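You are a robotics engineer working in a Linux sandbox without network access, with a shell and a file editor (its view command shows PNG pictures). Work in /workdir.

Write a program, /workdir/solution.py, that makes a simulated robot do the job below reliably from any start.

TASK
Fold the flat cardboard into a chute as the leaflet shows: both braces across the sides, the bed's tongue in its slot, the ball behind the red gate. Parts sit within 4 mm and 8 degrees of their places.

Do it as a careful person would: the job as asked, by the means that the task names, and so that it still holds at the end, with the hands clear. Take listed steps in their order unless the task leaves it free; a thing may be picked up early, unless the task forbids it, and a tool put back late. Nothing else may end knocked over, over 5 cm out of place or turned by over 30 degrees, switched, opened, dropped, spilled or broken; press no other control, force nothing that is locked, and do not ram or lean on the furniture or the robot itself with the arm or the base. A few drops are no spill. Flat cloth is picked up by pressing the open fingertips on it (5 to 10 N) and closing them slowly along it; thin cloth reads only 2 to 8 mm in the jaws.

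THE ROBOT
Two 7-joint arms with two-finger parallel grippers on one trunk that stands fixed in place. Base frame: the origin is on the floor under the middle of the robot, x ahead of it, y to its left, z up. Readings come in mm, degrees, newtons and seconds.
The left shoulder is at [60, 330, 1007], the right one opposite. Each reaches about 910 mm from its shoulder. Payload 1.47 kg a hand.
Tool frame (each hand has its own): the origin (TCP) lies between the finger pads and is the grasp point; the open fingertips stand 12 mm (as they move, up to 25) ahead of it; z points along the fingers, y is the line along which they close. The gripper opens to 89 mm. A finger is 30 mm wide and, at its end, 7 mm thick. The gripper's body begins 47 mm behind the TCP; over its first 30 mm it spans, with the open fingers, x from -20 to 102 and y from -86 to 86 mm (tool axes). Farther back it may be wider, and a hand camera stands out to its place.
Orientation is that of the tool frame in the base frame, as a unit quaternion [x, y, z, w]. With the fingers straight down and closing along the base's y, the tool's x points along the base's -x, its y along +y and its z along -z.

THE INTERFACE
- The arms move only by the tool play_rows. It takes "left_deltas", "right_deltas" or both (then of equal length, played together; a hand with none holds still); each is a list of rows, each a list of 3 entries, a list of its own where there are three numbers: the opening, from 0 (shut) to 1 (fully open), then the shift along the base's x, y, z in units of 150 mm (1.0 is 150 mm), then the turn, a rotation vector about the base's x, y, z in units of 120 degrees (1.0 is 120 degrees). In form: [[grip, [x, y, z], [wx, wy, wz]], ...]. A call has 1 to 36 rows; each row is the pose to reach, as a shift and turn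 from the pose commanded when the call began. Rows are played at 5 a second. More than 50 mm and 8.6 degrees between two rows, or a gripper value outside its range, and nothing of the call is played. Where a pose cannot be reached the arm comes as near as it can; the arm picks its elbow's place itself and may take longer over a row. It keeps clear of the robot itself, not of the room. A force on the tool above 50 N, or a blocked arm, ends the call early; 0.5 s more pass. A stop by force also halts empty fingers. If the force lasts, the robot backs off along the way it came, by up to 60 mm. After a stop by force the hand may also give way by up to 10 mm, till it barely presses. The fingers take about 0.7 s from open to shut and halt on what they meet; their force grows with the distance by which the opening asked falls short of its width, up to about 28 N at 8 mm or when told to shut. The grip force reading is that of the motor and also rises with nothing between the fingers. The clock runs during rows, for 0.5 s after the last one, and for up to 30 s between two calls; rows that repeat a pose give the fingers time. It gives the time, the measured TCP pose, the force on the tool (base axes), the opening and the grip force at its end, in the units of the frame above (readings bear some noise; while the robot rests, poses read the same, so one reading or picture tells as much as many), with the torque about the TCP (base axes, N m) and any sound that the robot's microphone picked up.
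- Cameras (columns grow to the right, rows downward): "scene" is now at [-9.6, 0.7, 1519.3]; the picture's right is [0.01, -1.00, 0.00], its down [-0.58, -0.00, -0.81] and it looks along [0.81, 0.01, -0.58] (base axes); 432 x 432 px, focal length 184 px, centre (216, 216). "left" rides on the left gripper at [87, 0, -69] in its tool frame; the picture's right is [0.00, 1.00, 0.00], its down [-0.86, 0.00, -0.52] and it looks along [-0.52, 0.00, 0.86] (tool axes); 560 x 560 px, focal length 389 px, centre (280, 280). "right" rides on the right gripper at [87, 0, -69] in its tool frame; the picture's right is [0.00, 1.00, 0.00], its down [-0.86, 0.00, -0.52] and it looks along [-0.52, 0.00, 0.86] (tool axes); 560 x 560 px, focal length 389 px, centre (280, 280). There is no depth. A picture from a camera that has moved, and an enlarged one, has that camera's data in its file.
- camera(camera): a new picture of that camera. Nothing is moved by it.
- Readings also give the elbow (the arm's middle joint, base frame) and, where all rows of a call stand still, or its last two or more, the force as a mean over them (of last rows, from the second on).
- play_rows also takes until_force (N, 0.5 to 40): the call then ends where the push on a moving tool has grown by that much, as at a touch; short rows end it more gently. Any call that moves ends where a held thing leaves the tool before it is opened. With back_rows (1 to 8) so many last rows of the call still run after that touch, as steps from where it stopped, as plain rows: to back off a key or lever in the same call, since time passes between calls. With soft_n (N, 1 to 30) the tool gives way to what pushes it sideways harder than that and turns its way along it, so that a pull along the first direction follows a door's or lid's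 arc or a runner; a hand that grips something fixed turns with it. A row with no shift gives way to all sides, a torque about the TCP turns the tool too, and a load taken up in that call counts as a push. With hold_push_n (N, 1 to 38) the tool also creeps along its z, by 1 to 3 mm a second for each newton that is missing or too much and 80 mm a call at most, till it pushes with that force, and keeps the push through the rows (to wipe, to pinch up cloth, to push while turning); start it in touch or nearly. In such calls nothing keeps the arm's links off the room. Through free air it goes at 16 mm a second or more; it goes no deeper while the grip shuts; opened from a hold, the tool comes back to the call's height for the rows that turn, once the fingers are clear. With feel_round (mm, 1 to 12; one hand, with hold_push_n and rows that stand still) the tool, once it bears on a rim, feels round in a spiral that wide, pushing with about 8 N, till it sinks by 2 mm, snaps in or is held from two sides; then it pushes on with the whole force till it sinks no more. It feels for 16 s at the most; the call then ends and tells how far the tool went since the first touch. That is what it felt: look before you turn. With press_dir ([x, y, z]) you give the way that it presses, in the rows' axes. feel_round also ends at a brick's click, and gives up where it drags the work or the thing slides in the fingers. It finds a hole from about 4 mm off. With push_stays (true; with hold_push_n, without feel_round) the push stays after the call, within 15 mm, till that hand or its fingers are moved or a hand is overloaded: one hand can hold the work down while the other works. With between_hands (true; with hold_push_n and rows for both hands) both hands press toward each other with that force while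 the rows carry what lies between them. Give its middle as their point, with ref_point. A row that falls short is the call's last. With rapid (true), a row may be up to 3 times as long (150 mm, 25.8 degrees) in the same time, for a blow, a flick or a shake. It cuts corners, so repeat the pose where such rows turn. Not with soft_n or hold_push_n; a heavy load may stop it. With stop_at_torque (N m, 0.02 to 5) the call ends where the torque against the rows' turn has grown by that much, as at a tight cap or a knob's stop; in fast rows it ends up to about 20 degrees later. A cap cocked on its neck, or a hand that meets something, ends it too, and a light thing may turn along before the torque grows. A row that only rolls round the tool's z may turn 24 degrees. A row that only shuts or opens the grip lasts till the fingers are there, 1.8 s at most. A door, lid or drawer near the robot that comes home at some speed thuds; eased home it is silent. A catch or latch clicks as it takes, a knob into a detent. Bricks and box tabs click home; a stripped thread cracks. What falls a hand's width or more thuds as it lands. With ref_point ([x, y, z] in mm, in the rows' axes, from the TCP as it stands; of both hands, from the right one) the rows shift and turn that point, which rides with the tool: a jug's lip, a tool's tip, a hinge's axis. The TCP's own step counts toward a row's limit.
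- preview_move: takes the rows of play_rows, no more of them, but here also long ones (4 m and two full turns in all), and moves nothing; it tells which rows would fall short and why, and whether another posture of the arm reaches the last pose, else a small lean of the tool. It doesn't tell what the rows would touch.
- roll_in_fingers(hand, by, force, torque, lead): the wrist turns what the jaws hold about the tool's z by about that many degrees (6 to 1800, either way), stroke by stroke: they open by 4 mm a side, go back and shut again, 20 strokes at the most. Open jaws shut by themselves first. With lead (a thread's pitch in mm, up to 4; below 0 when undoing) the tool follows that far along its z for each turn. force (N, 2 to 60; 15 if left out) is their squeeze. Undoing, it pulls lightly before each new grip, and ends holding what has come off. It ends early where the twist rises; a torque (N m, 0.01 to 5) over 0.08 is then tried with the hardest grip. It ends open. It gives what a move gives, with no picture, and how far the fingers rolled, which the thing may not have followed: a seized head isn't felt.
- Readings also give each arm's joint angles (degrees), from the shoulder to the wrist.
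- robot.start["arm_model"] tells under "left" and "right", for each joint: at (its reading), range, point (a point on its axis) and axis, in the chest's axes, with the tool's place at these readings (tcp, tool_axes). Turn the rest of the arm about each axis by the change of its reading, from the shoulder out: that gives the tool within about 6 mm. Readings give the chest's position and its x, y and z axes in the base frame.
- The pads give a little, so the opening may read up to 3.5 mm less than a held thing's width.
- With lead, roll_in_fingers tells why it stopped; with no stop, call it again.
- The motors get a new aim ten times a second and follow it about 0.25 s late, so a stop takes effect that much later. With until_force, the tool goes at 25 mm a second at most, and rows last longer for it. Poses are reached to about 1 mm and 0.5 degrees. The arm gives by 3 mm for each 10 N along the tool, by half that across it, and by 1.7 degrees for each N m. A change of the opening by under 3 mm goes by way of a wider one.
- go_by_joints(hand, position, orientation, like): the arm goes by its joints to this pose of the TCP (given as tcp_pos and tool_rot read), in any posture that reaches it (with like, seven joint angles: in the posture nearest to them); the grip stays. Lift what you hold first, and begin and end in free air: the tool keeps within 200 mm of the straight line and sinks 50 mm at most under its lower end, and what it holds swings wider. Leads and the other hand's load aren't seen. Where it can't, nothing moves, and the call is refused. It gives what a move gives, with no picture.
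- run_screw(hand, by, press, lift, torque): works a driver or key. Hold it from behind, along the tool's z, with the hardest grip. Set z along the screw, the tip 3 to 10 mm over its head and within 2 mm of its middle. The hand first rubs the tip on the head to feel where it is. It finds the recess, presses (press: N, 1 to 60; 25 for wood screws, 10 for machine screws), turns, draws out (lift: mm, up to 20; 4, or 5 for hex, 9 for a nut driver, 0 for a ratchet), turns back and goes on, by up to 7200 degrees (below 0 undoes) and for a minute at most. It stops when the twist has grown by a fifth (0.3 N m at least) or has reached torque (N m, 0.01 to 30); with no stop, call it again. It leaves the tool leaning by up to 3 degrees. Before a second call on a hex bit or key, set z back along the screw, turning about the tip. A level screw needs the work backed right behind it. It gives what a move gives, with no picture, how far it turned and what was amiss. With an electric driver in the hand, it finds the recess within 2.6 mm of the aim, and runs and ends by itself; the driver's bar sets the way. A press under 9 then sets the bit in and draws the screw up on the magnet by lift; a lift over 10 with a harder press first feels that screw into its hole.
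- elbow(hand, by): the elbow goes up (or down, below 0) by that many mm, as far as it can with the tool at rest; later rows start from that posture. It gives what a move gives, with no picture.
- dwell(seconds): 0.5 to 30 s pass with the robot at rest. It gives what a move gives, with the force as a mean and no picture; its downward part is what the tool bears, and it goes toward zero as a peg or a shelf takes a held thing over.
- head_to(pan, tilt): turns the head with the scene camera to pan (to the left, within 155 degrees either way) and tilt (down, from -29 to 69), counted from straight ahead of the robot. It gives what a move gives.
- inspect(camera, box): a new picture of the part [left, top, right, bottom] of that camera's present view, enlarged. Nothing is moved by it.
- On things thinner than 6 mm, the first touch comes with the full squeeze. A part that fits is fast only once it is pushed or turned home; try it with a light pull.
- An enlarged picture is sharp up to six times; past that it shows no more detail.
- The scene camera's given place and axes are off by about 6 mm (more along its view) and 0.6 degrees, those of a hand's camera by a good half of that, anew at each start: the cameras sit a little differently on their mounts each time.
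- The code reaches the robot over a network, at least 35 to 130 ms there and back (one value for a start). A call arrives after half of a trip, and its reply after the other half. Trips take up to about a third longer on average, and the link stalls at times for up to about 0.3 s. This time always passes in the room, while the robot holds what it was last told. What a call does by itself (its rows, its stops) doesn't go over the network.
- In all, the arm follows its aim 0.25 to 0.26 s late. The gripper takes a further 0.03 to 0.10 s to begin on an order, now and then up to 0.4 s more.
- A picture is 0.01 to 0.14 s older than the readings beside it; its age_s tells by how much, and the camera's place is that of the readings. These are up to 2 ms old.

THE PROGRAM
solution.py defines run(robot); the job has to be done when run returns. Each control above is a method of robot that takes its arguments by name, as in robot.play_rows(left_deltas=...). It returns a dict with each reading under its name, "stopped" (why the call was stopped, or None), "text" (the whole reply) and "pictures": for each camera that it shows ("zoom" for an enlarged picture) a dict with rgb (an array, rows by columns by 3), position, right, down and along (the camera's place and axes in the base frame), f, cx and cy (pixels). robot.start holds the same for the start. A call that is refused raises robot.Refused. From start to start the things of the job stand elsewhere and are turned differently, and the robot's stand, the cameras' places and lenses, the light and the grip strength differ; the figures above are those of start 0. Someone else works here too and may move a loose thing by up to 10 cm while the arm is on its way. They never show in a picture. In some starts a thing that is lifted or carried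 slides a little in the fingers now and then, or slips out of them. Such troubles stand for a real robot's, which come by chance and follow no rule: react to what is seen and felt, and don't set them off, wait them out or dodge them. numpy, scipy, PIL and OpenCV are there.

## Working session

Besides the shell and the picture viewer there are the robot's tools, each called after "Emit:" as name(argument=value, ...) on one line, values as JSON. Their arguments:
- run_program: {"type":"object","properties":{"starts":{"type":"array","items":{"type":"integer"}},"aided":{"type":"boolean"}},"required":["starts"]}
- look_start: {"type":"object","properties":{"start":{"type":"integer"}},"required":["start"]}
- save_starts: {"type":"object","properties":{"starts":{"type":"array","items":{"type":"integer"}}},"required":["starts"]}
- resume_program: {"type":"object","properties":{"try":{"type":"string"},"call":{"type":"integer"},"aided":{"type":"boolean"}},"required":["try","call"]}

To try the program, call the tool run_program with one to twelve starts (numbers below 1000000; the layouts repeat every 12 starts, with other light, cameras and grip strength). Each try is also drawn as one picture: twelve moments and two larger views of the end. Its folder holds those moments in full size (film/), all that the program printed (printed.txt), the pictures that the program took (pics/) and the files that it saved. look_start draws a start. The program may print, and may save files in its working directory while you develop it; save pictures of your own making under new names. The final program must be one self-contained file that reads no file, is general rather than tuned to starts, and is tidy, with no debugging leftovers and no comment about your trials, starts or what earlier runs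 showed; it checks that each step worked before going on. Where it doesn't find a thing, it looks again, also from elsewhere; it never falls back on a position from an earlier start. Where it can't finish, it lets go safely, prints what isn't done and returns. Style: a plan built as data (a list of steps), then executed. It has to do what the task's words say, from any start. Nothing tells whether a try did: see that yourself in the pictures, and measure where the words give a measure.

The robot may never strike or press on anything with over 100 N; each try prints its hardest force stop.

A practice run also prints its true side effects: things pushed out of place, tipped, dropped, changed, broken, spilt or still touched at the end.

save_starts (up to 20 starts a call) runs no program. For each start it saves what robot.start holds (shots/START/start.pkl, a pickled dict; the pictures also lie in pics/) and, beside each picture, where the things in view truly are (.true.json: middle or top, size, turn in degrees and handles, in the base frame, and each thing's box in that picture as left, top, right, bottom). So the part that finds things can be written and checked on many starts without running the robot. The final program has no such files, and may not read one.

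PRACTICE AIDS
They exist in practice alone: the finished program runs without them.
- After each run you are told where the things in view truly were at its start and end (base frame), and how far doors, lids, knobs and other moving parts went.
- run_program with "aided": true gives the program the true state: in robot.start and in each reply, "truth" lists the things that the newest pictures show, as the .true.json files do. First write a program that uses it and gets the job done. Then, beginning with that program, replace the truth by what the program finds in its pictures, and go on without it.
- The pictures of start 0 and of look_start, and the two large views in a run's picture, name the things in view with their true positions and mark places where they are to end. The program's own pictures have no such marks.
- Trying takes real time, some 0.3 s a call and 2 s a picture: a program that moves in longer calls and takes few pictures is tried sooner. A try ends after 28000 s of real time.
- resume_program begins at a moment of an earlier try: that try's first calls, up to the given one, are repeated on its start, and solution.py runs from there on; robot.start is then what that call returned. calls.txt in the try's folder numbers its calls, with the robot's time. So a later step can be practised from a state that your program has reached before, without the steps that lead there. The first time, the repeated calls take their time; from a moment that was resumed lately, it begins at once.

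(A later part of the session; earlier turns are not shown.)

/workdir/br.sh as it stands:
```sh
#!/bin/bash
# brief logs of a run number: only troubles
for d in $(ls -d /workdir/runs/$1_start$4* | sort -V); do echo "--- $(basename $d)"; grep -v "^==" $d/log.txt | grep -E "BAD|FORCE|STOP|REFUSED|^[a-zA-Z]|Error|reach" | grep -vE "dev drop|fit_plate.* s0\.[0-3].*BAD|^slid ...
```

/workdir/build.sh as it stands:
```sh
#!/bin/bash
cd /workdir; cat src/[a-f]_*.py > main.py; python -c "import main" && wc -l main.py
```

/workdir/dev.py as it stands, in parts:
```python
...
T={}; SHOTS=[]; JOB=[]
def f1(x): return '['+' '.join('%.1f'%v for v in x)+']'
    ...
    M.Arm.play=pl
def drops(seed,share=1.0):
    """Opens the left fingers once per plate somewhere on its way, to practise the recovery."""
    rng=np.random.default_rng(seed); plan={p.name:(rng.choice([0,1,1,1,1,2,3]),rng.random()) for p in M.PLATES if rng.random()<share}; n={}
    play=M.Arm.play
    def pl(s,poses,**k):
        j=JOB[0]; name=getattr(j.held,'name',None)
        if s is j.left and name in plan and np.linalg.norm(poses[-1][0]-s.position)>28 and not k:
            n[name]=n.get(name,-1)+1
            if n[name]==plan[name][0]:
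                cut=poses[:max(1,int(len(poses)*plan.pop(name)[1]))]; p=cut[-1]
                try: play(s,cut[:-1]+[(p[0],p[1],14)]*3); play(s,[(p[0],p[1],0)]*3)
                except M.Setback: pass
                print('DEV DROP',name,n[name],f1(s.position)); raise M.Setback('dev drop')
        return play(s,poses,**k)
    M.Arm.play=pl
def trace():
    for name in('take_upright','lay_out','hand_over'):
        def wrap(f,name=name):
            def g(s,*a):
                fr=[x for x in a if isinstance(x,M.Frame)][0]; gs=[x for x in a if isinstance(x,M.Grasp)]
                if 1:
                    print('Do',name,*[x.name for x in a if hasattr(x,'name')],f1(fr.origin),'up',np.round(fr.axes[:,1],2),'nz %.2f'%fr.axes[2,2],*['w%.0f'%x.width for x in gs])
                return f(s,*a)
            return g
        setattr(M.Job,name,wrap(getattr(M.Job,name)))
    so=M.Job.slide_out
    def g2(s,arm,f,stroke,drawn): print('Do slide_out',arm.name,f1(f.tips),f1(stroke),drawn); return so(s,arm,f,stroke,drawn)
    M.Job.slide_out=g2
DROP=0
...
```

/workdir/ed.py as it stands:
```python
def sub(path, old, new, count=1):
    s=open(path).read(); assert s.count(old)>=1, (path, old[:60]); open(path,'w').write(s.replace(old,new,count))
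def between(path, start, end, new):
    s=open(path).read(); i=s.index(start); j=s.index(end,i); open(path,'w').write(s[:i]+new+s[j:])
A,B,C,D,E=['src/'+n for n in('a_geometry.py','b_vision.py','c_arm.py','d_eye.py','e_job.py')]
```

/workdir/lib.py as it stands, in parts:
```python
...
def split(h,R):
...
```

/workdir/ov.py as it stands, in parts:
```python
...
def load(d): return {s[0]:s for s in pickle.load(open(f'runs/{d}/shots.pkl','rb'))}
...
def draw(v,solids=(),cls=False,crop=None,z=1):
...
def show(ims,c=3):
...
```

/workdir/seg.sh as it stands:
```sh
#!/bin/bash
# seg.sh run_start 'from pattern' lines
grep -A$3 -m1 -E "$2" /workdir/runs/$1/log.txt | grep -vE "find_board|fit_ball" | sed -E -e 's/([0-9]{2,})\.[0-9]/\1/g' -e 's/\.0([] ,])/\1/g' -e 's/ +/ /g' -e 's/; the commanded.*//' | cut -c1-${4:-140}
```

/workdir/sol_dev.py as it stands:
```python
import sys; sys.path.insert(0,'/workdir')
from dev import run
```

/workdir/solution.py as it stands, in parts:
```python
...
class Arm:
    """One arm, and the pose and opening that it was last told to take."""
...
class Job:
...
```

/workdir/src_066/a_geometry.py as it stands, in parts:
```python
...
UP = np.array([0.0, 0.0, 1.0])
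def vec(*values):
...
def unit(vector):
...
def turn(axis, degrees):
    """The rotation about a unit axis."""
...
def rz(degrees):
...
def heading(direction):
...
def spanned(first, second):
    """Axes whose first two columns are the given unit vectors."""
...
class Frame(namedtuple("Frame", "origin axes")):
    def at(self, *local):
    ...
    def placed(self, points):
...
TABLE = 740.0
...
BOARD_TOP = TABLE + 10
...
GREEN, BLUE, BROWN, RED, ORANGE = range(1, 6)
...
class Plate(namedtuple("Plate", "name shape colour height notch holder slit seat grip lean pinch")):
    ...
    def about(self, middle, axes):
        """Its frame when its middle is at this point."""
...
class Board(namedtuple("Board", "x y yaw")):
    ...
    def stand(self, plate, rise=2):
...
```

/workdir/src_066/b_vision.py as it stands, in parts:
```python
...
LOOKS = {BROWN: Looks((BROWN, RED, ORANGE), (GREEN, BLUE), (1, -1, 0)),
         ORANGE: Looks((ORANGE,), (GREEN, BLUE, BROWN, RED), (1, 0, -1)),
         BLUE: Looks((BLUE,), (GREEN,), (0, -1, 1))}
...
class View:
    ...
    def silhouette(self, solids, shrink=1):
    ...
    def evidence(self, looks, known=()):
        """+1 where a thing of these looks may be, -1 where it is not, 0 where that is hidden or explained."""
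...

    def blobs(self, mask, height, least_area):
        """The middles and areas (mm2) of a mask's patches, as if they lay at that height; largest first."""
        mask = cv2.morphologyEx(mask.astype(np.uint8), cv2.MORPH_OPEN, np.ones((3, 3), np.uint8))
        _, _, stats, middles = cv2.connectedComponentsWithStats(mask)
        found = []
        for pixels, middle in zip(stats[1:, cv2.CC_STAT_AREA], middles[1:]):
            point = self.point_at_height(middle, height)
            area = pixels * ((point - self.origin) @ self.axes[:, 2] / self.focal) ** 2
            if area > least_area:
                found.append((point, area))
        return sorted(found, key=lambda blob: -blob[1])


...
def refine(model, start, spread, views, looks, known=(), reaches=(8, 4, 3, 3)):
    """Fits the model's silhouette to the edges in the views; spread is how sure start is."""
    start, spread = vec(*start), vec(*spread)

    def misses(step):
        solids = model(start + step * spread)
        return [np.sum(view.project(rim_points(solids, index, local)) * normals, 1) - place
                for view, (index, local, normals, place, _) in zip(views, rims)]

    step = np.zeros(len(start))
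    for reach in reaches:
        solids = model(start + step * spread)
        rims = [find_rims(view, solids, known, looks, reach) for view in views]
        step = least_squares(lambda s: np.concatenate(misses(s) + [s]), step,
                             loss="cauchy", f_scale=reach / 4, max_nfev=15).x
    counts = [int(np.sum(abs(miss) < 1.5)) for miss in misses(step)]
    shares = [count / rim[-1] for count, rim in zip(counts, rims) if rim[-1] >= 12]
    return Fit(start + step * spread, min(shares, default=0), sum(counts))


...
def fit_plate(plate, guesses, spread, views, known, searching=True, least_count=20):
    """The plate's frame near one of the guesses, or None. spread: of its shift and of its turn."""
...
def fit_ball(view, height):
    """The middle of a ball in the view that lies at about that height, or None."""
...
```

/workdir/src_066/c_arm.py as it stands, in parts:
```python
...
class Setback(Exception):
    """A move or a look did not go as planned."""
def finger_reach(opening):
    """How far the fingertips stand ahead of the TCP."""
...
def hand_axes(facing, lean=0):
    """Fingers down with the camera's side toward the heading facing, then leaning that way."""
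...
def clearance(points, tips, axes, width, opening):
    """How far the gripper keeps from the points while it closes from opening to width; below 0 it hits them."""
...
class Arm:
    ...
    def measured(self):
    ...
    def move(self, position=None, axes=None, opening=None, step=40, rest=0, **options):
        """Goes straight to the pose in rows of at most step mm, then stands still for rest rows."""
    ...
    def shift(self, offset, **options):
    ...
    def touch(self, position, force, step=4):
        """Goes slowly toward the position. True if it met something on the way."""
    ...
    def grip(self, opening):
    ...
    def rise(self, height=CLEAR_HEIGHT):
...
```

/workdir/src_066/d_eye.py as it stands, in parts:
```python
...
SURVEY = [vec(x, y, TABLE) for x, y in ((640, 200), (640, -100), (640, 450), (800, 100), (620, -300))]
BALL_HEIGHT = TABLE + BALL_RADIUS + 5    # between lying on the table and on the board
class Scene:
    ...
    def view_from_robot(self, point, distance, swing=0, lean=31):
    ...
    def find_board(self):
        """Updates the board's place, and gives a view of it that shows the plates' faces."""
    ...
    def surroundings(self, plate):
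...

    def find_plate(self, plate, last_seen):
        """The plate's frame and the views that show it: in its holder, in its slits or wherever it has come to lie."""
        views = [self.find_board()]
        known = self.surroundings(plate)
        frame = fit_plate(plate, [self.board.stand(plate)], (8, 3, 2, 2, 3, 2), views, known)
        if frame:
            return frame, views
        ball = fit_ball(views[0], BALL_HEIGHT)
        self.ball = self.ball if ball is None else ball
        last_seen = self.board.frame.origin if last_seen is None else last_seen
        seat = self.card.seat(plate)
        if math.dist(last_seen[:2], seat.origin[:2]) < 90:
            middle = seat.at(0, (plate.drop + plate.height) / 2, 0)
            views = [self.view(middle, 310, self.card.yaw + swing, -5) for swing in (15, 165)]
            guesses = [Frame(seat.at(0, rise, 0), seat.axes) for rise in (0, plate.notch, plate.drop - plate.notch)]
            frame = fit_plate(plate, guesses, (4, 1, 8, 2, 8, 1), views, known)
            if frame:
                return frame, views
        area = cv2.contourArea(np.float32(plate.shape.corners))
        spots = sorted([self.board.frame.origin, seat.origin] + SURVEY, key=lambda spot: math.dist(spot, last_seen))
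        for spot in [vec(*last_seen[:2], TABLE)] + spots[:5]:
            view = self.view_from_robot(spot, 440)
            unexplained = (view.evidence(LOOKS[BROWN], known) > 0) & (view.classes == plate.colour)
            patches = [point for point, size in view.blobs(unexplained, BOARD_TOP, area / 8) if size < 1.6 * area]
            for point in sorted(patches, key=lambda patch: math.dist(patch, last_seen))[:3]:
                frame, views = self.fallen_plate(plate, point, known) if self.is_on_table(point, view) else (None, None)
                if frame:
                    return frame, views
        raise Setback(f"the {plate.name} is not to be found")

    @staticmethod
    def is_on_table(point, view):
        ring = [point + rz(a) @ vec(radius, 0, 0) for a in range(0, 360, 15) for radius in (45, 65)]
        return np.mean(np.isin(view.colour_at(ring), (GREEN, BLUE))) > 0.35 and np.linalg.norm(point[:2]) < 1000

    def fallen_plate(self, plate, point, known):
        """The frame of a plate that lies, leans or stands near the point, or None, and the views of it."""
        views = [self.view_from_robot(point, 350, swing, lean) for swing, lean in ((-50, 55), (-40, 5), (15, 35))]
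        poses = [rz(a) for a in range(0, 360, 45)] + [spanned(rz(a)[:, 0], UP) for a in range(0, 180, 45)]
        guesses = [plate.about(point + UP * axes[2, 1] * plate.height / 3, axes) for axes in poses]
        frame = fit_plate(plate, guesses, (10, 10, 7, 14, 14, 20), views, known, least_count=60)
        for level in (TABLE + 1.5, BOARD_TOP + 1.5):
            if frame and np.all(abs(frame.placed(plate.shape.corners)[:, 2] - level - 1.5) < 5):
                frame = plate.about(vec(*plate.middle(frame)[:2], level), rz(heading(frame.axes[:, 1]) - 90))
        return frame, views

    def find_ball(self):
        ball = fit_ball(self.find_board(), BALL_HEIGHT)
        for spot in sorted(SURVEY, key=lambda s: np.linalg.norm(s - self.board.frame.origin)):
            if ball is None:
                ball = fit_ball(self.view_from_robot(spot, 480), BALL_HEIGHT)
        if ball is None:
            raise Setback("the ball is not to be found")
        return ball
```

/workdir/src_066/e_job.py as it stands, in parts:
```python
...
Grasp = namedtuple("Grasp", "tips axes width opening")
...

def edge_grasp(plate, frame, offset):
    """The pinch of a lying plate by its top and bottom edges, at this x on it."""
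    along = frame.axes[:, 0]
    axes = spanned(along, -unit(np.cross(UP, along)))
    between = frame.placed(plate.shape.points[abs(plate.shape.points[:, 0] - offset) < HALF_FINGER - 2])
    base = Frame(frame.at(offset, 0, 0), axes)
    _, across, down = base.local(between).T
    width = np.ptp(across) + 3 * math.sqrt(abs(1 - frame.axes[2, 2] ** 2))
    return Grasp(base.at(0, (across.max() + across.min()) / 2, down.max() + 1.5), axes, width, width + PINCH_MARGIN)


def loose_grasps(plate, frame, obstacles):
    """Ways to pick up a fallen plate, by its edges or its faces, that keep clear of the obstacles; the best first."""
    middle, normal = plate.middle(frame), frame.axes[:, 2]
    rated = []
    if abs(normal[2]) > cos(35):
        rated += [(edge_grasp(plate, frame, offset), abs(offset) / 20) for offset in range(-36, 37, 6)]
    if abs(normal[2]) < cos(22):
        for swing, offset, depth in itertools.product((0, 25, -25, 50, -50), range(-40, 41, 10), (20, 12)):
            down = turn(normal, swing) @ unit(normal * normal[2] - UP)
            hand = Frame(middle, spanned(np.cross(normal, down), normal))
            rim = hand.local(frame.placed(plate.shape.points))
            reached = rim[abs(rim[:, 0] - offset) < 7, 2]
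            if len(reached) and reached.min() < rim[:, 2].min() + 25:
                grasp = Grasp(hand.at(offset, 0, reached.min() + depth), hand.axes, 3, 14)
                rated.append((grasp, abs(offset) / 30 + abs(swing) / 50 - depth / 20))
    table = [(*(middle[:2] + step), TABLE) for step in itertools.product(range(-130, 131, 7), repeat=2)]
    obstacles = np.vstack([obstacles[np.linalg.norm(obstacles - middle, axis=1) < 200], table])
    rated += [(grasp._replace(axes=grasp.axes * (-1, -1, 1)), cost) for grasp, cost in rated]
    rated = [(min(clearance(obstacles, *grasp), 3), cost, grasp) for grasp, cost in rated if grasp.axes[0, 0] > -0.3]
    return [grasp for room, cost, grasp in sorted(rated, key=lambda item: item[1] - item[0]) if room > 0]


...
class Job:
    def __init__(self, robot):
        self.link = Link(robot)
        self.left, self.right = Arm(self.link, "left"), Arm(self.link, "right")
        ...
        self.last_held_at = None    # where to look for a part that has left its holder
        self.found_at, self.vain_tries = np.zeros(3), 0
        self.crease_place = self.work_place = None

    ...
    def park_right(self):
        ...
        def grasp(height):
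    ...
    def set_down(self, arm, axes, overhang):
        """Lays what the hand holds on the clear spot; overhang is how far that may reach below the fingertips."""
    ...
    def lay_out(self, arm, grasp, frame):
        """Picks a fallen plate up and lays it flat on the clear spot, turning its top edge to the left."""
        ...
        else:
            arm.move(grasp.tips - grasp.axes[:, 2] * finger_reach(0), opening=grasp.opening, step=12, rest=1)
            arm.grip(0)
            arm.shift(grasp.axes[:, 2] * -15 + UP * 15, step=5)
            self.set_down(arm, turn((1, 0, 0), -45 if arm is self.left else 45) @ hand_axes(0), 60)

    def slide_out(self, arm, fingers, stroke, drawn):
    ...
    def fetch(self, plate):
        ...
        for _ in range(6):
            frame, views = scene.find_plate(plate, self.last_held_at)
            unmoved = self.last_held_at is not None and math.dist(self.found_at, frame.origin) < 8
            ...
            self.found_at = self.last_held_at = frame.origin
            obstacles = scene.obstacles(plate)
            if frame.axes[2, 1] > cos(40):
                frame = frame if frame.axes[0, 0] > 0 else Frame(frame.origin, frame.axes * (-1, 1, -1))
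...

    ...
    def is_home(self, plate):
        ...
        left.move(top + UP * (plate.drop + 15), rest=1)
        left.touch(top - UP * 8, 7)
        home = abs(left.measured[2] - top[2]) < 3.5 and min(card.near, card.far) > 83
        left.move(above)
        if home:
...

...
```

```bash
cd /workdir && python - <<'EOF'
from ed import *
# vision
sub(B,"    counts = [int(np.sum(abs(miss) < 1.5)) for miss in misses(step)]","    tolerance = 1 + len(views) / 2    # pixels; views from several places agree less closely\n    counts = [int(np.sum(abs(miss) < tolerance)) for miss in misses(step)]")
sub(B,'''    def blobs(self, mask''','''    def spill(self, solids, looks, known):
        """The share of a band round the solids that has their looks and isn't explained."""
        inner, outer = (cv2.dilate(self.silhouette(solids), np.ones((size, size), np.uint8)) for size in (7, 21))
        return np.sum(self.evidence(looks, known)[outer > inner] > 0) / max(np.sum(outer > inner), 1)

    def blobs(self, mask''')
between(D,'    def find_plate(self','    @staticmethod\n    def is_on_table','''    def standing_plate(self, plate, last_seen):
        """The frame of a plate that is in its holder or its slits, or else None, and the views of it."""
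        views = [self.find_board()]
        known, seat = self.surroundings(plate), self.card.seat(plate)
        frame = fit_plate(plate, [self.board.stand(plate)], (8, 3, 2, 2, 3, 2), views, known)
        if not frame:
            ball = fit_ball(views[0], BALL_HEIGHT)
            self.ball = self.ball if ball is None else ball
        if not frame and math.dist(last_seen[:2], seat.origin[:2]) < 90:
            middle = seat.at(0, (plate.drop + plate.height) / 2, 0)
            views = [self.view(middle, 310, self.card.yaw + swing, -5) for swing in (15, 165)]
            guesses = [Frame(seat.at(along, rise, 0), seat.axes)
                       for along in (0, -30, 30) for rise in (plate.notch / 2, plate.drop - plate.notch)]
            frame = fit_plate(plate, guesses, (9, 1, 9, 2, 12, 1), views, known, least_count=40)
        return frame, views

    def search_plate(self, plate, last_seen):
        """The frame of a plate wherever it has come to lie."""
        known, area = self.surroundings(plate), cv2.contourArea(np.float32(plate.shape.corners))
        spots = [self.board.frame.origin, self.card.seat(plate).origin] + SURVEY
        for spot in [vec(*last_seen[:2], TABLE)] + sorted(spots, key=lambda other: math.dist(other, last_seen))[:5]:
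            view = self.view_from_robot(spot, 440)
            unexplained = (view.evidence(LOOKS[BROWN], known) > 0) & (view.classes == plate.colour)
            patches = [point for point, size in view.blobs(unexplained, BOARD_TOP, area / 8) if size < 1.6 * area]
            for point in sorted(patches, key=lambda patch: math.dist(patch, last_seen))[:3]:
                frame = self.is_on_table(point, view) and self.fallen_plate(plate, point, known)
                if frame:
                    return frame
        raise Setback(f"the {plate.name} is not to be found")

''')
between(D,'''        """The frame of a plate that lies, leans or stands near the point''','    def find_ball','''        """The frame of a plate that lies, leans or stands near the point, or None."""
        views = [self.view_from_robot(point, 350, swing, lean) for swing, lean in ((-50, 55), (-40, 5), (15, 35))]
        poses = [rz(a) for a in range(0, 360, 45)] + [spanned(rz(a)[:, 0], UP) for a in range(0, 180, 45)]
        guesses = [plate.about(point + UP * axes[2, 1] * plate.height / 3, axes) for axes in poses]
        frame = fit_plate(plate, guesses, (10, 10, 7, 14, 14, 20), views, known, least_count=60)
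        if not frame or max(view.spill([(plate.shape, frame)], LOOKS[BROWN], known) for view in views) > 0.3:
            return None
        for level in (TABLE + 1.5, BOARD_TOP + 1.5):
            if np.all(abs(frame.placed(plate.shape.corners)[:, 2] - level - 1.5) < 5):
                return plate.about(vec(*plate.middle(frame)[:2], level), rz(heading(frame.axes[:, 1]) - 90))
        return frame

''')
# job
between(E,'def edge_grasp(','    between = frame.placed','''def edge_grasp(plate, frame, offset, tilt=0):
    """The pinch of a lying plate by its top and bottom edges, at this x on it; tilt is a share of its own."""
    along, up, _ = frame.axes.T
    level = -unit(np.cross(UP, along))
    axes = spanned(along, unit((1 - tilt) * level + tilt * up * np.sign(up @ level)))
''')
sub(E,'''        rated += [(edge_grasp(plate, frame, offset), abs(offset) / 20) for offset in range(-36, 37, 6)]''','''        for offset, tilt in itertools.product(range(-36, 37, 6), (0, 0.6)):
            rated.append((edge_grasp(plate, frame, offset, tilt), abs(offset) / 20 + tilt))''')
sub(E,'''        self.found_at, self.vain_tries''','''        self.caught = False         # whether something was felt where a plate is missing in its slits
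        self.found_at, self.vain_tries''')
sub(E,'''            arm.move(grasp.tips - grasp.axes[:, 2] * finger_reach(0), opening=grasp.opening, step=12, rest=1)
            arm.grip(0)
            arm.shift(grasp.axes[:, 2] * -15 + UP * 15, step=5)
            self.set_down(arm, turn((1, 0, 0), -45 if arm is self.left else 45) @ hand_axes(0), 60)
''','''            arm.move(opening=grasp.opening)
            arm.touch(grasp.tips - grasp.axes[:, 2] * finger_reach(0), 4, step=8)
            arm.grip(0)
            arm.shift(grasp.axes[:, 2] * -15 + UP * 15, step=5)
            if arm.squeezes:
                self.set_down(arm, turn((1, 0, 0), -45 if arm is self.left else 45) @ hand_axes(0), 60)
            else:
                arm.rise()
                self.park_right()

    def fish_out(self, plate):
        """Grips blindly in the plane of the slits, where a plate hardly shows against the card, and lays it out."""
        card, obstacles = self.scene.card, self.scene.obstacles(plate)
        seat = card.seat(plate)
        grasps = (Grasp(seat.at(0, rise, 0), hand_axes(card.yaw + 90), 3, 16) for rise in itertools.count(15, 3))
        self.caught = False
        self.lay_out(self.left, next(grasp for grasp in grasps if clearance(obstacles, *grasp) > 2), seat)
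''')
between(E,'''            frame, views = scene.find_plate(''','''            obstacles = scene.obstacles(plate)
            if frame.axes[2, 1]''','''            last_seen = scene.board.frame.origin if self.last_held_at is None else self.last_held_at
            frame, views = scene.standing_plate(plate, last_seen)
            if not frame and self.caught:
                self.fish_out(plate)
                continue
            frame = frame or scene.search_plate(plate, last_seen)
            unmoved = self.last_held_at is not None and math.dist(self.found_at, frame.origin) < 8
            self.vain_tries = self.vain_tries + 1 if unmoved else 0
            self.found_at = self.last_held_at = frame.origin
            self.caught = False
''')
sub(E,'''        left.touch(top - UP * 8, 7)
        home = abs(left.measured[2] - top[2]) < 3.5 and min(card.near, card.far) > 83
''','''        felt = left.touch(top - UP * 8, 7)
        home = abs(left.measured[2] - top[2]) < 3.5 and min(card.near, card.far) > 83
        self.caught = felt and not home
''')
EOF
./build.sh; grep -n "views" src/e_job.py
```

```text
1667 main.py
330:    def take_from_holder(self, plate, frame, views):
333:        frame = scene.confirm_plate(plate, frame, views)
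467:            frame, views = scene.standing_plate(plate, last_seen)
480:                    return self.take_from_holder(plate, frame, views)
```

```bash
cd /workdir && python - <<'EOF'
from ed import *
between('dev.py','def drops(','def trace','''CHOICES={'tall brace':[2],'low brace':[2],'red gate':[2],'ball':[0,1,1,1,2]}
def drops(seed,share=1.0):
    """Opens the left fingers once per part somewhere on its way, to practise the recovery."""
    rng=np.random.default_rng(seed); plan={k:(rng.choice(c),rng.uniform(*((.5,1.1) if c==[2] else (0,1.1)))) for k,c in CHOICES.items() if rng.random()<share}; n={}
    play=M.Arm.play
    def pl(s,poses,**k):
        j=JOB[0]; name='ball' if j.held is M.BALL else getattr(j.held,'name',None)
        if s is j.left and name in plan and np.linalg.norm(poses[-1][0]-s.position)>28 and not k:
            n[name]=n.get(name,-1)+1
            if n[name]==plan[name][0]:
                cut=poses[:max(1,int(len(poses)*plan.pop(name)[1]))]; p=cut[-1]
                try: play(s,cut[:-1]+[(p[0],p[1],55 if name=='ball' else 14)]*3); play(s,[(p[0],p[1],p[2])]*3)
                except M.Setback: pass
                print('DEV DROP',name,n[name],f1(s.position)); raise M.Setback('dev drop')
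        return play(s,poses,**k)
    M.Arm.play=pl
''')
sub('dev.py',"    so=M.Job.slide_out","    fo=M.Job.fish_out\n    def g3(s,p): print('Do fish_out',p.name,T[p.name]['centre']); return fo(s,p)\n    M.Job.fish_out=g3\n    so=M.Job.slide_out")
EOF
sed -i 's/^DROP=.*/DROP=1/' dev.py; cp sol_dev.py solution.py; python -c "import dev"
```

```text
(no output)
```

Emit:
run_program(starts=[12,13,18,19,20,23], aided=true)

```text
start 12: the program ran to its end; ended at 1114 s after 640 calls; force stops 0; side effects: none; picture: runs/067_start12/film.png
truly, at the start (base frame, mm): fold-up chute middle [684.0, 202.0, 741.0], turned -98.0 degrees; tall brace middle [709.0, -68.0, 785.0], turned -2.0 degrees; low brace middle [717.0, 2.0, 767.0], turned -2.0 degrees; red gate middle [587.0, 7.0, 784.0], turned -2.0 degrees; orange ball middle [589.0, -63.0, 771.0], turned -92.0 degrees; small parts board middle [651.0, -31.0, 751.0], turned -92.0 degrees; fold-up chute near side middle [619.0, 235.0, 741.0], turned to 0.0 degrees (shut 90.0, open 0.0); yellow towel middle [625.0, -311.0, 768.0]; fold-up chute far side middle [757.0, 217.0, 741.0], turned to 0.0 degrees (shut 90.0, open 0.0)
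truly, at the end (base frame, mm): fold-up chute middle [565.0, 320.0, 742.0], turned -91.0 degrees; tall brace middle [567.0, 420.0, 777.0], turned -1.0 degrees; low brace middle [622.0, 309.0, 757.0], turned -2.0 degrees; red gate middle [567.0, 375.0, 838.0], turned -1.0 degrees; orange ball middle [562.0, 398.0, 832.0], turned -24.0 degrees; fold-up chute near side middle [538.0, 345.0, 784.0], turned to 90.6 degrees (shut 90.0, open 0.0); fold-up chute long bed middle [565.0, 330.0, 785.0], turned to 109.5 degrees (shut 109.0, open 0.0); fold-up chute far side middle [595.0, 344.0, 784.0], turned to 88.2 degrees (shut 90.0, open 0.0); fold-up chute back wall middle [567.0, 450.0, 784.0], turned to 89.9 degrees (shut 90.0, open 0.0); yellow towel middle [625.0, -311.0, 768.0]
truly, parts that move: fold-up chute near side turns from 90 (shut) to 0 (open) degrees: 0 at the start, 0 to 122.7 on the way, 90.6 at the end; fold-up chute far side turns from 90 (shut) to 0 (open) degrees: 0 at the start, 0 to 127 on the way, 88.2 at the end; fold-up chute back wall turns from 90 (shut) to 0 (open) degrees: -0 at the start, -0 to 112 on the way, 89.9 at the end; fold-up chute long bed turns from 109 (shut) to 0 (open) degrees: 0 at the start, -2.5 to 109.5 on the way, 109.5 at the end

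start 13: the program ran to its end; ended at 816 s after 485 calls; force stops 0; side effects: none; picture: runs/067_start13/film.png
truly, at the start (base frame, mm): fold-up chute middle [626.0, 145.0, 741.0], turned -93.0 degrees; tall brace middle [699.0, -169.0, 785.0], turned 1.0 degrees; low brace middle [702.0, -99.0, 767.0], turned 1.0 degrees; red gate middle [572.0, -102.0, 784.0], turned 1.0 degrees; orange ball middle [492.0, -241.0, 761.0], turned 120.0 degrees; yellow towel middle [575.0, -411.0, 768.0]; fold-up chute near side middle [557.0, 174.0, 741.0], turned to 0.0 degrees (shut 90.0, open 0.0); small parts board middle [638.0, -136.0, 751.0], turned -89.0 degrees; fold-up chute far side middle [697.0, 166.0, 741.0], turned to 0.0 degrees (shut 90.0, open 0.0); fold-up chute back wall middle [636.0, 317.0, 741.0], turned to -0.0 degrees (shut 90.0, open 0.0); blue t-shirt middle [930.0, -182.0, 771.0]; red sock middle [905.0, -387.0, 743.0]
truly, at the end (base frame, mm): fold-up chute middle [562.0, 218.0, 741.0], turned -91.0 degrees; tall brace middle [658.0, 307.0, 797.0], turned 168.0 degrees; low brace middle [702.0, -98.0, 767.0], turned 1.0 degrees; red gate middle [572.0, -102.0, 784.0], turned 1.0 degrees; orange ball middle [492.0, -241.0, 761.0], turned 120.0 degrees; fold-up chute far side middle [606.0, 241.0, 781.0], turned to 68.9 degrees (shut 90.0, open 0.0); fold-up chute near side middle [520.0, 243.0, 781.0], turned to 69.0 degrees (shut 90.0, open 0.0); fold-up chute back wall middle [566.0, 386.0, 761.0], turned to 26.9 degrees (shut 90.0, open 0.0); fold-up chute long bed middle [570.0, 539.0, 835.0], turned to -1.4 degrees (shut 109.0, open 0.0); chute leaflet middle [942.0, 294.0, 873.0], turned -83.0 degrees;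 yellow towel middle [575.0, -411.0, 768.0]
truly, parts that move: fold-up chute near side turns from 90 (shut) to 0 (open) degrees: 0 at the start, 0 to 123.8 on the way, 69 at the end; fold-up chute far side turns from 90 (shut) to 0 (open) degrees: 0 at the start, 0 to 122.3 on the way, 68.9 at the end; fold-up chute back wall turns from 90 (shut) to 0 (open) degrees: -0 at the start, -0 to 72.5 on the way, 26.9 at the end; fold-up chute long bed turns from 109 (shut) to 0 (open) degrees: 0 at the start, -2.3 to 4.1 on the way, -1.4 at the end

start 18: the program ran to its end; ended at 1154 s after 629 calls; force stops 0; side effects: none; picture: runs/067_start18/film.png
truly, at the start (base frame, mm): fold-up chute middle [671.0, 174.0, 741.0], turned -95.0 degrees; tall brace middle [713.0, -142.0, 785.0], turned -12.0 degrees; low brace middle [732.0, -74.0, 767.0], turned -12.0 degrees; red gate middle [605.0, -48.0, 784.0], turned -12.0 degrees; orange ball middle [596.0, -118.0, 771.0], turned -102.0 degrees; yellow towel middle [625.0, -361.0, 768.0]; small parts board middle [662.0, -96.0, 751.0], turned -102.0 degrees; fold-up chute near side middle [604.0, 204.0, 741.0], turned to 0.0 degrees (shut 90.0, open 0.0)
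truly, at the end (base frame, mm): fold-up chute middle [565.0, 256.0, 742.0], turned -91.0 degrees; tall brace middle [568.0, 357.0, 776.0], turned -1.0 degrees; low brace middle [622.0, 247.0, 757.0], turned 1.0 degrees; red gate middle [568.0, 311.0, 837.0], turned -1.0 degrees; orange ball middle [567.0, 333.0, 832.0], turned -13.0 degrees; fold-up chute near side middle [538.0, 282.0, 784.0], turned to 90.2 degrees (shut 90.0, open 0.0); fold-up chute long bed middle [566.0, 266.0, 785.0], turned to 109.4 degrees (shut 109.0, open 0.0); fold-up chute far side middle [595.0, 280.0, 784.0], turned to 88.6 degrees (shut 90.0, open 0.0); fold-up chute back wall middle [569.0, 386.0, 784.0], turned to 89.7 degrees (shut 90.0, open 0.0); yellow towel middle [625.0, -361.0, 768.0]
truly, parts that move: fold-up chute near side turns from 90 (shut) to 0 (open) degrees: 0 at the start, 0 to 122.3 on the way, 90.2 at the end; fold-up chute back wall turns from 90 (shut) to 0 (open) degrees: -0 at the start, -0 to 112.1 on the way, 89.7 at the end; fold-up chute long bed turns from 109 (shut) to 0 (open) degrees: 0 at the start, -2.4 to 109.4 on the way, 109.4 at the end; fold-up chute far side turns from 90 (shut) to 0 (open) degrees: 0 at the start, 0 to 122.6 on the way, 88.6 at the end

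start 19: the program ran to its end; ended at 1564 s after 889 calls; force stops 1, the hardest at 56 N; side effects: fr ball on the floor; picture: runs/067_start19/film.png
truly, at the start (base frame, mm): fold-up chute middle [637.0, 144.0, 741.0], turned -86.0 degrees; tall brace middle [712.0, -179.0, 785.0], turned -3.0 degrees; low brace middle [721.0, -109.0, 767.0], turned -3.0 degrees; red gate middle [591.0, -101.0, 784.0], turned -3.0 degrees; orange ball middle [592.0, -171.0, 771.0], turned -93.0 degrees; fold-up chute near side middle [566.0, 164.0, 741.0], turned to 0.0 degrees (shut 90.0, open 0.0); fold-up chute back wall middle [624.0, 317.0, 741.0], turned to -0.0 degrees (shut 90.0, open 0.0); fold-up chute far side middle [705.0, 174.0, 741.0], turned to 0.0 degrees (shut 90.0, open 0.0); fold-up chute long bed middle [611.0, 486.0, 741.0], turned to 0.0 degrees (shut 109.0, open 0.0); yellow towel middle [575.0, -411.0, 768.0]; small parts board middle [654.0, -140.0, 751.0], turned -93.0 degrees
truly, at the end (base frame, mm): fold-up chute middle [547.0, 195.0, 741.0], turned -97.0 degrees; tall brace middle [558.0, 294.0, 776.0], turned -6.0 degrees; low brace middle [601.0, 174.0, 756.0], turned -14.0 degrees; red gate middle [554.0, 249.0, 837.0], turned -7.0 degrees; orange ball middle [-89.0, -485.0, 21.0], turned 65.0 degrees; fold-up chute back wall middle [561.0, 323.0, 784.0], turned to 90.8 degrees (shut 90.0, open 0.0); fold-up chute near side middle [522.0, 222.0, 783.0], turned to 90.1 degrees (shut 90.0, open 0.0); fold-up chute far side middle [578.0, 216.0, 783.0], turned to 88.7 degrees (shut 90.0, open 0.0); fold-up chute long bed middle [547.0, 203.0, 785.0], turned to 108.1 degrees (shut 109.0, open 0.0); yellow towel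 middle [575.0, -411.0, 768.0]
truly, parts that move: fold-up chute near side turns from 90 (shut) to 0 (open) degrees: 0 at the start, 0 to 123 on the way, 90.1 at the end; fold-up chute back wall turns from 90 (shut) to 0 (open) degrees: -0 at the start, -0 to 112.1 on the way, 90.8 at the end; fold-up chute far side turns from 90 (shut) to 0 (open) degrees: 0 at the start, 0 to 122.4 on the way, 88.7 at the end; fold-up chute long bed turns from 109 (shut) to 0 (open) degrees: 0 at the start, -2.3 to 108.2 on the way, 108.1 at the end

start 20: the program ran to its end; ended at 1088 s after 605 calls; force stops 0; side effects: none; picture: runs/067_start20/film.png
truly, at the start (base frame, mm): fold-up chute middle [601.0, 202.0, 741.0], turned -109.0 degrees; tall brace middle [612.0, -120.0, 785.0], turned -4.0 degrees; low brace middle [621.0, -50.0, 767.0], turned -4.0 degrees; red gate middle [491.0, -42.0, 784.0], turned -4.0 degrees; orange ball middle [492.0, -113.0, 771.0], turned -94.0 degrees; fold-up chute near side middle [543.0, 247.0, 741.0], turned to 0.0 degrees (shut 90.0, open 0.0); small parts board middle [554.0, -81.0, 751.0], turned -94.0 degrees; fold-up chute far side middle [676.0, 203.0, 741.0], turned to 0.0 degrees (shut 90.0, open 0.0); yellow towel middle [525.0, -361.0, 768.0]; fold-up chute back wall middle [656.0, 365.0, 741.0], turned to -0.0 degrees (shut 90.0, open 0.0)
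truly, at the end (base frame, mm): fold-up chute middle [573.0, 266.0, 741.0], turned -88.0 degrees; tall brace middle [570.0, 366.0, 776.0], turned 2.0 degrees; low brace middle [574.0, 256.0, 758.0], turned 2.0 degrees; red gate middle [572.0, 320.0, 837.0], turned 2.0 degrees; orange ball middle [568.0, 343.0, 833.0], turned -25.0 degrees; fold-up chute near side middle [544.0, 289.0, 783.0], turned to 89.8 degrees (shut 90.0, open 0.0); fold-up chute long bed middle [573.0, 273.0, 785.0], turned to 107.3 degrees (shut 109.0, open 0.0); fold-up chute far side middle [601.0, 292.0, 783.0], turned to 88.9 degrees (shut 90.0, open 0.0); fold-up chute back wall middle [568.0, 395.0, 784.0], turned to 91.5 degrees (shut 90.0, open 0.0); yellow towel middle [525.0, -361.0, 768.0]; chute leaflet middle [884.0, 193.0, 873.0], turned -93.0 degrees
truly, parts that move: fold-up chute near side turns from 90 (shut) to 0 (open) degrees: 0 at the start, 0 to 123.9 on the way, 89.8 at the end; fold-up chute far side turns from 90 (shut) to 0 (open) degrees: 0 at the start, 0 to 126.1 on the way, 88.9 at the end; fold-up chute back wall turns from 90 (shut) to 0 (open) degrees: -0 at the start, -0 to 112.2 on the way, 91.5 at the end; fold-up chute long bed turns from 109 (shut) to 0 (open) degrees: 0 at the start, -2.2 to 107.4 on the way, 107.3 at the end

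start 23: the program ran to its end; ended at 616 s after 335 calls; force stops 0; side effects: none; picture: runs/067_start23/film.png
truly, at the start (base frame, mm): fold-up chute middle [716.0, 161.0, 741.0], turned -91.0 degrees; tall brace middle [726.0, -132.0, 785.0], turned -8.0 degrees; low brace middle [741.0, -63.0, 767.0], turned -8.0 degrees; red gate middle [613.0, -45.0, 784.0], turned -8.0 degrees; orange ball middle [608.0, -115.0, 771.0], turned -98.0 degrees; yellow towel middle [625.0, -361.0, 768.0]; small parts board middle [672.0, -89.0, 751.0], turned -98.0 degrees; fold-up chute near side middle [646.0, 187.0, 741.0], turned to 0.0 degrees (shut 90.0, open 0.0)
truly, at the end (base frame, mm): fold-up chute middle [563.0, 270.0, 741.0], turned -91.0 degrees; tall brace middle [644.0, 364.0, 796.0], turned -101.0 degrees; low brace middle [741.0, -65.0, 767.0], turned -8.0 degrees; red gate middle [613.0, -46.0, 784.0], turned -8.0 degrees; orange ball middle [607.0, -116.0, 771.0], turned -98.0 degrees; fold-up chute far side middle [606.0, 294.0, 781.0], turned to 69.4 degrees (shut 90.0, open 0.0); fold-up chute near side middle [517.0, 295.0, 779.0], turned to 64.6 degrees (shut 90.0, open 0.0); fold-up chute back wall middle [565.0, 437.0, 762.0], turned to 28.7 degrees (shut 90.0, open 0.0); fold-up chute long bed middle [568.0, 588.0, 841.0], turned to -1.3 degrees (shut 109.0, open 0.0); yellow towel middle [625.0, -361.0, 768.0]
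truly, parts that move: fold-up chute near side turns from 90 (shut) to 0 (open) degrees: 0 at the start, 0 to 120.4 on the way, 64.6 at the end; fold-up chute back wall turns from 90 (shut) to 0 (open) degrees: -0 at the start, -0 to 75.7 on the way, 28.7 at the end; fold-up chute far side turns from 90 (shut) to 0 (open) degrees: 0 at the start, 0 to 126.9 on the way, 69.4 at the end; fold-up chute long bed turns from 109 (shut) to 0 (open) degrees: 0 at the start, -2.1 to 0.7 on the way, -1.3 at the end
```

```bash
cd /workdir; ./br.sh 067 125 16
```

```text
--- 067_start12
 STOP #69  13 (left hand): the held thing left the tool
DEV DROP tall brace 2 [581 416 923]
Do lay_out left [653 421 741] up [0. 1. 0.] nz 1.00 w66
Do hand_over tall brace [523 87 741] up [-0. 1. 0.] nz 1.00 w67
DEV DROP low brace 2 [637 306 883]
Moved #338 [0 -6 -1 0 0]
DEV DROP red gate 2 [627 369 921]
Do take_upright red gate [745 370 758] up [-0. -0. 1.] nz -0.02
fit the red gate: the red gate doesn't go into its slits as it is held
Moved #467 [0 6 0 0 0]
Do lay_out left [559 130 741] up [-0.1 -1. 0. ] nz 1.00 w63
Do hand_over red gate [592 99 741] up [-1. 0.1 0. ] nz 1.00 w45
 STOP #534  2 (right hand): the held thing left the tool
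 STOP #540  10 (left hand): the held thing left the tool
Do hand_over red gate [558 86 741] up [0. 1. 0.] nz 1.00 w45
DEV DROP ball 2 [567 418 870]
--- 067_start13
DEV DROP tall brace 2 [561 314 926]
fit the tall brace: the tall brace is not to be found
Do take_upright tall brace [635 308 785] up [-0. 0. 1.] nz 0.02
fit the tall brace: the left hand is empty
 #352 fit_plate [636 313 777 -2.8 -3.3 -7.7 8] tall brace err [-21 5.4 -19] s0.54 n141 BAD
fit the tall brace: the tall brace is not to be found
 #405 fit_plate [637 311 799 -6.6 -10 -52 9] tall brace err [-20 3.5 2.3] s0.40 n97 BAD
fit the tall brace: the tall brace is not to be found
Do take_upright tall brace [637 307 786] up [-0. 0. 1.] nz 0.04
fit the tall brace: the left hand is empty
NOT DONE fit the tall brace
--- 067_start18
DEV DROP tall brace 2 [521 353 933]
Do lay_out left [621 364 745] up [ 0. -0.1 1. ] nz -0.09 w3
Do hand_over tall brace [522 67 741] up [ 1. -0. 0.] nz 1.00 w67
DEV DROP low brace 2 [617 248 888]
DEV DROP red gate 2 [608 315 925]
 #423 fit_plate [575 316 858 0.2 -74 0.4 1] red gate err [-131 -0 85] s0.46 n19 BAD
 #453 fit_plate [704 316 778 3.4 -13 5.8 8] red gate err [-2.7 0.5 5.9] s0.41 n162 BAD
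Do lay_out left [715 317 761] up [-0.6 -0.1 0.8] nz -0.00 w3
Do lay_out left [555 66 741] up [ 0.5 -0.9 0. ] nz 1.00 w63
Do lay_out left [543 26 750] up [ 0.9 0.5 -0.1] nz 0.99 w65
fit the red gate: the left hand's pinch missed
Do hand_over red gate [563 46 741] up [0.9 0.5 0. ] nz 1.00 w45
DEV DROP ball 2 [567 359 942]
Moved #618 [-1 -6 0 0 0]
OK
--- 067_start19
 STOP #146  20 (left hand): the held thing left the tool
Do lay_out left [702 185 741] up [0. 1. 0.] nz 1.00 w67
 STOP #188  17 (left hand): the held thing left the tool
Do lay_out left [618 30 742] up [-0.2 0.8 0.5] nz 0.85 w59
 STOP #221  4 (left hand): the held thing left the tool
fit the tall brace: the left hand's pinch missed
Do lay_out left [618 32 742] up [-0.2 0.8 0.5] nz 0.84 w58
Moved #267 [-6 3 -2 0 0]
Do lay_out left [625 20 741] up [-0.4 0.9 0. ] nz 1.00 w67
Do hand_over tall brace [527 -20 741] up [0. 1. 0.] nz 1.00 w67
DEV DROP tall brace 2 [610 242 903]
Do lay_out left [656 207 741] up [0.1 1. 0. ] nz 1.00 w67
Moved #381 [-13 -1 -5 0 0]
Do hand_over tall brace [536 -20 741] up [0. 1. 0.] nz 1.00 w67
DEV DROP low brace 2 [593 192 889]
Moved #483 [6 1 2 0 0]
--- 067_start20
DEV DROP tall brace 2 [503 366 937]
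Do fish_out tall brace [548, 367, 789]
Do lay_out left [560 366 743] up [0. 0. 1.] nz 0.00 w3
Do hand_over tall brace [566 45 741] up [-0.3 0.9 0. ] nz 1.00 w67
DEV DROP low brace 2 [587 256 892]
Do take_upright low brace [623 257 742] up [ 0. -0. 1.] nz -0.01
DEV DROP red gate 2 [573 322 932]
Do lay_out left [588 323 811] up [-0.2 0.1 1. ] nz 0.06 w3
Do lay_out left [566 16 741] up [-0.2 1. 0. ] nz 1.00 w65
Do hand_over red gate [560 33 741] up [-0. 1. 0.] nz 1.00 w45
DEV DROP ball 1 [518 79 920]
 #574 fit_ball [516 90 757] err [0.6 -2.4 -3.7] s0.94 n15 BAD
OK
--- 067_start23
DEV DROP tall brace 2 [519 361 933]
Do take_upright tall brace [618 359 785] up [0. 0. 1.] nz 0.03
fit the tall brace: the left hand is empty
Do take_upright tall brace [618 360 785] up [0. 0. 1.] nz 0.04
fit the tall brace: the left hand is empty
Do take_upright tall brace [619 362 784] up [0. 0. 1.] nz 0.04
fit the tall brace: the left hand is empty
Do take_upright tall brace [619 364 784] up [0. 0. 1.] nz 0.04
fit the tall brace: the left hand is empty
Do take_upright tall brace [620 365 784] up [0. 0.1 1. ] nz 0.05
fit the tall brace: the left hand is empty
NOT DONE fit the tall brace
```

```bash
cd /workdir && ./seg.sh 067_start23 'DEV DROP tall' 14 150; ./seg.sh 067_start13 'DEV DROP tall' 16 150;  ./seg.sh 067_start19 'DEV DROP red' 50 130 | grep -E "^[A-Za-z=]|ball|STOP"; cat > v2.py <<'EOF'
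from ov import *
import sys
ims=[]
for a in sys.argv[1:]:
    d,n,name,cnt=a.split(':'); S=load(d); ks=[x for x in sorted(S) if x<=int(n)][-int(cnt):]
    for k in ks:
        T=S[k][2]; t=[v for kk,v in T.items() if kk.startswith(name)][0]; ims.append(draw(view(S[k]),crop=(t['centre'],120)))
    print({k:v for k,v in t.items() if k!='box'})
show(ims)
EOF
```

```text
DEV DROP tall brace 2 [519 361 933]
fit the tall brace: dev drop
 #166 observe_card [555 261 -90 69 73 27 -2.3] err [-1.2 -0.6 -0.4 0.7 0 -0.1 -0.8] s0.98 n498
 #170 touch left False left [-0.8 0 -0.5] w0.1
 #174 fit_plate [745 -125 774 -15 5.4 -6.7 0] tall brace err [103 -484 -21] s0.15 n14 BAD
 #180 fit_plate [618 360 818 -1.5 0.1 -4.3 4] tall brace err [-23 1.3 22] s0.56 n64
Do take_upright tall brace [618 359 785] up [0. 0. 1.] nz 0.03
 #187 touch right True left [-0.2 0.4 10] w0.0
fit the tall brace: the left hand is empty
 #201 observe_card [557 262 -90 68 72 27 -2.3] err [-0.8 -1.1 -0.6 0.7 0 -0.2 -0.8] s0.97 n503
 #205 touch left False left [0.6 -0.3 -0.1] w0.0
 #209 fit_plate [742 -122 774 -15 12 -5.9 0] tall brace err [99 -482 -21] s0.17 n16 BAD
DEV DROP tall brace 2 [561 314 926]
fit the tall brace: dev drop
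 #166 observe_card [560 217 -91 72 71 25 -1.5] err [0.7 1 -0.5 0.7 0.2 -0.5 0.1] s0.98 n631
 #170 touch left False left [-0 0.8 0.3] w0.0
 #174 fit_plate [710 -163 775 -6.9 -1.5 -6.4 0] tall brace err [53 -470 -21] s0.02 n2 BAD
 #180 fit_plate [628 318 802 2.3 3 -1.2 4] tall brace err [-28 11 6.9] s0.29 n45 BAD
 #198 fit_plate [649 309 797 -2.5 -34 -5.9 8] tall brace err [-7.3 2.7 1.6] s0.18 n106 BAD
 #210 fit_plate [640 311 797 -4.8 -14 -55 9] tall brace err [-16 4.4 1.4] s0.35 n98 BAD
 #222 fit_plate [653 309 786 -1.7 -31 -5.1 8] tall brace err [-3.6 2.7 -9.5] s0.31 n135 BAD
fit the tall brace: the tall brace is not to be found
 #231 observe_card [560 216 -91 71 71 26 -3.3] err [0.7 0.8 -0.5 0.6 0.2 -0.1 -1.7] s0.98 n625
 #235 touch left False left [-0.1 -0.2 -0.5] w0.0
 #239 fit_plate [720 -157 776 -14 -0.3 -10 0] tall brace err [63 -464 -19] s0.08 n7 BAD
DEV DROP red gate 2 [692 214 907]
fit the red gate: dev drop
Do lay_out left [684 211 741] up [0.1 1. 0. ] nz 1.00 w65
Do hand_over red gate [559 -31 741] up [-0. 1. 0.] nz 1.00 w45
== #744 t=1378 set the ball behind the gate
DEV DROP ball 1 [584 -137 898]
set the ball behind the gate: dev drop
set the ball behind the gate: the ball is not to be found
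set the ball behind the gate: the ball is not to be found
set the ball behind the gate: the ball is not to be found
set the ball behind the gate: the ball is not to be found
set the ball behind the gate: the ball is not to be found
Not done: set the ball behind the gate; see that the tongue is still in its slot
```

```bash
cd /workdir && python v2.py 067_start23:180:tall:2 067_start13:198:tall:3 067_start12:338:low:1
```

```text
{'name': 'tall brace', 'centre': [642.0, 359.0, 796.0], 'size': [112.0, 3.0, 67.0], 'yaw': -95.0, 'tilt': 90, 'foot_top_z': [740.0, 852.0]}
{'name': 'tall brace', 'centre': [657.0, 307.0, 796.0], 'size': [112.0, 3.0, 67.0], 'yaw': 180.0, 'tilt': 91, 'foot_top_z': [740.0, 852.0]}
{'name': 'low brace', 'centre': [620.0, 305.0, 756.0], 'size': [92.0, 3.0, 30.0], 'yaw': 2.0, 'tilt': 2, 'foot_top_z': [740.0, 773.0]}
```

View /workdir/m.png

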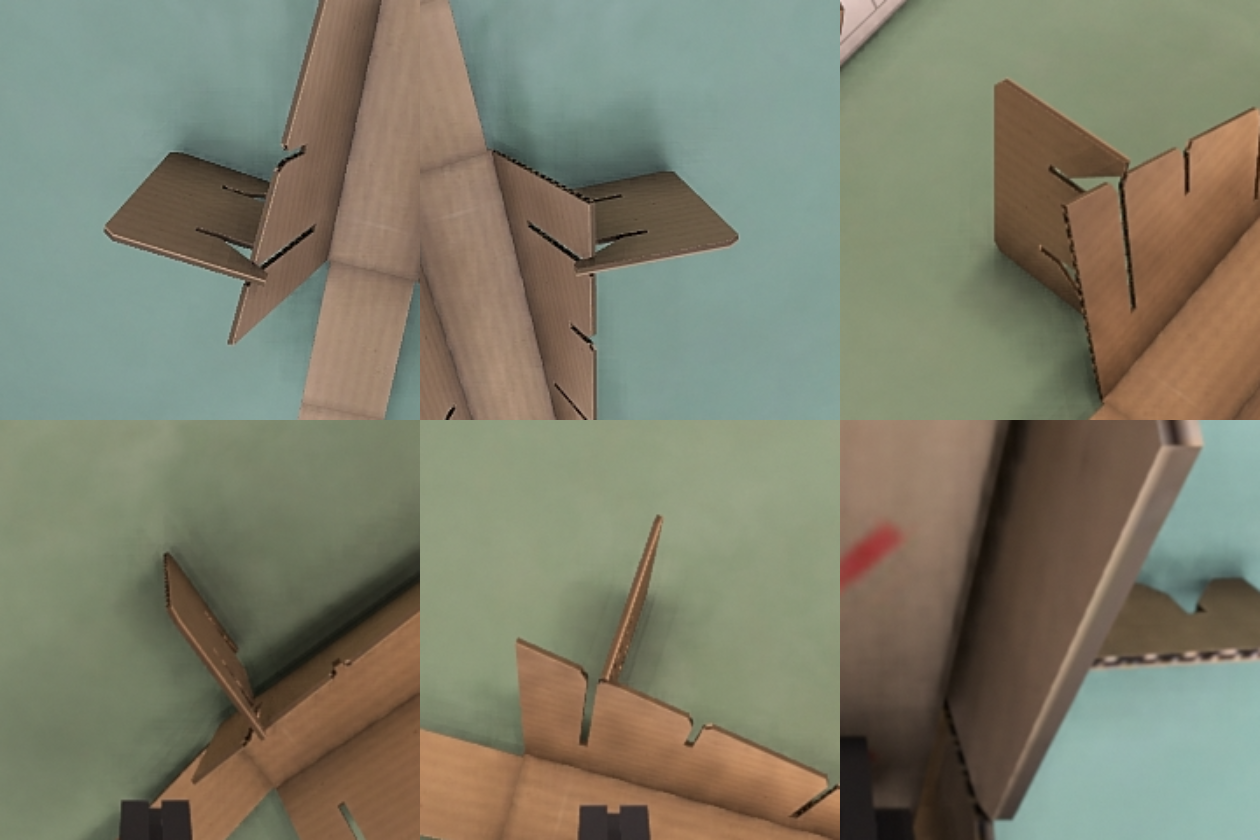

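```bash
cd /workdir && grep -l "== .*set the ball" runs/*/log.txt | wc -l; grep -H "^set the ball" runs/*/log.txt runs/*/printed.txt | grep -v "067_" | cut -c1-150 | uniq | head; ./seg.sh 067_start20 'DEV DROP ball' 3 100; grep "fit_ball" runs/067_start{12,18,20}/log.txt | tail -12 | cut -c1-120; grep -A3 "DEV DROP ball" runs/067_start19/log.txt | cut -c1-150
```

```text
35
runs/049_start10/log.txt:set the ball behind the gate: the ball is not to be found
runs/054_start0/log.txt:set the ball behind the gate: the parts board can't be made out
DEV DROP ball 1 [518 79 920]
set the ball behind the gate: dev drop
 #569 observe_card [573 266 -87 90 88 91 114] err [0.9 -2 0.2 -0 0.5 0.1 6.8] s0.98 n681
runs/067_start20/log.txt:  #204 fit_ball [492.3 -119.1 766.8] err [0.3 -6.1 -4.2] s0.97 n29
runs/067_start20/log.txt:  #235 fit_ball [491.9 -119.7 766.3] err [-0.1 -6.7 -4.7] s1.00 n30
runs/067_start20/log.txt:  #332 fit_ball [491.8 -119.8 766.6] err [-0.2 -5.8 -4.4] s0.93 n28
runs/067_start20/log.txt:  #441 fit_ball [491.9 -121.9 766.2] err [-0.1 -5.9 -4.8] s1.00 n30
runs/067_start20/log.txt:  #463 fit_ball [492.3 -121.7 766.4] err [0.3 -5.7 -4.6] s1.00 n30
runs/067_start20/log.txt:  #492 fit_ball [492.1 -121.8 766.2] err [0.1 -5.8 -4.8] s1.00 n30
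runs/067_start20/log.txt:  #551 fit_ball [492.1 -121.7 766.6] err [0.1 -5.7 -4.4] s1.00 n30
runs/067_start20/log.txt:  #556 fit_ball [492.3 -117.5 770.2] err [0.3 -1.5 -0.8] s1.00 n30
runs/067_start20/log.txt:  #571 fit_ball [514.1 85.9 753.4] err [-1.9 -7.1 -7.6] s1.00 n30
runs/067_start20/log.txt:  #574 fit_ball [516.6 90.6 757.3] err [0.6 -2.4 -3.7] s0.94 n15 BAD
runs/067_start20/log.txt:  #579 fit_ball [516.3 90.5 759.4] err [0.3 -2.5 -1.6] s1.00 n30
runs/067_start20/log.txt:  #599 fit_ball [567.2 341.7 827.6] err [-0.8 -1.3 -5.4] s1.00 n30
DEV DROP ball 1 [584.0 -137.8 898.3]
set the ball behind the gate: dev drop
  ! #760 heard: thud, thud
  #765 observe_card [547.4 195.4 -96.5 90.5 88.6 91.0 108.2] err [0.4 0.4 0.5 0.4 -0.1 0.2 0.1] s0.93 n652
```

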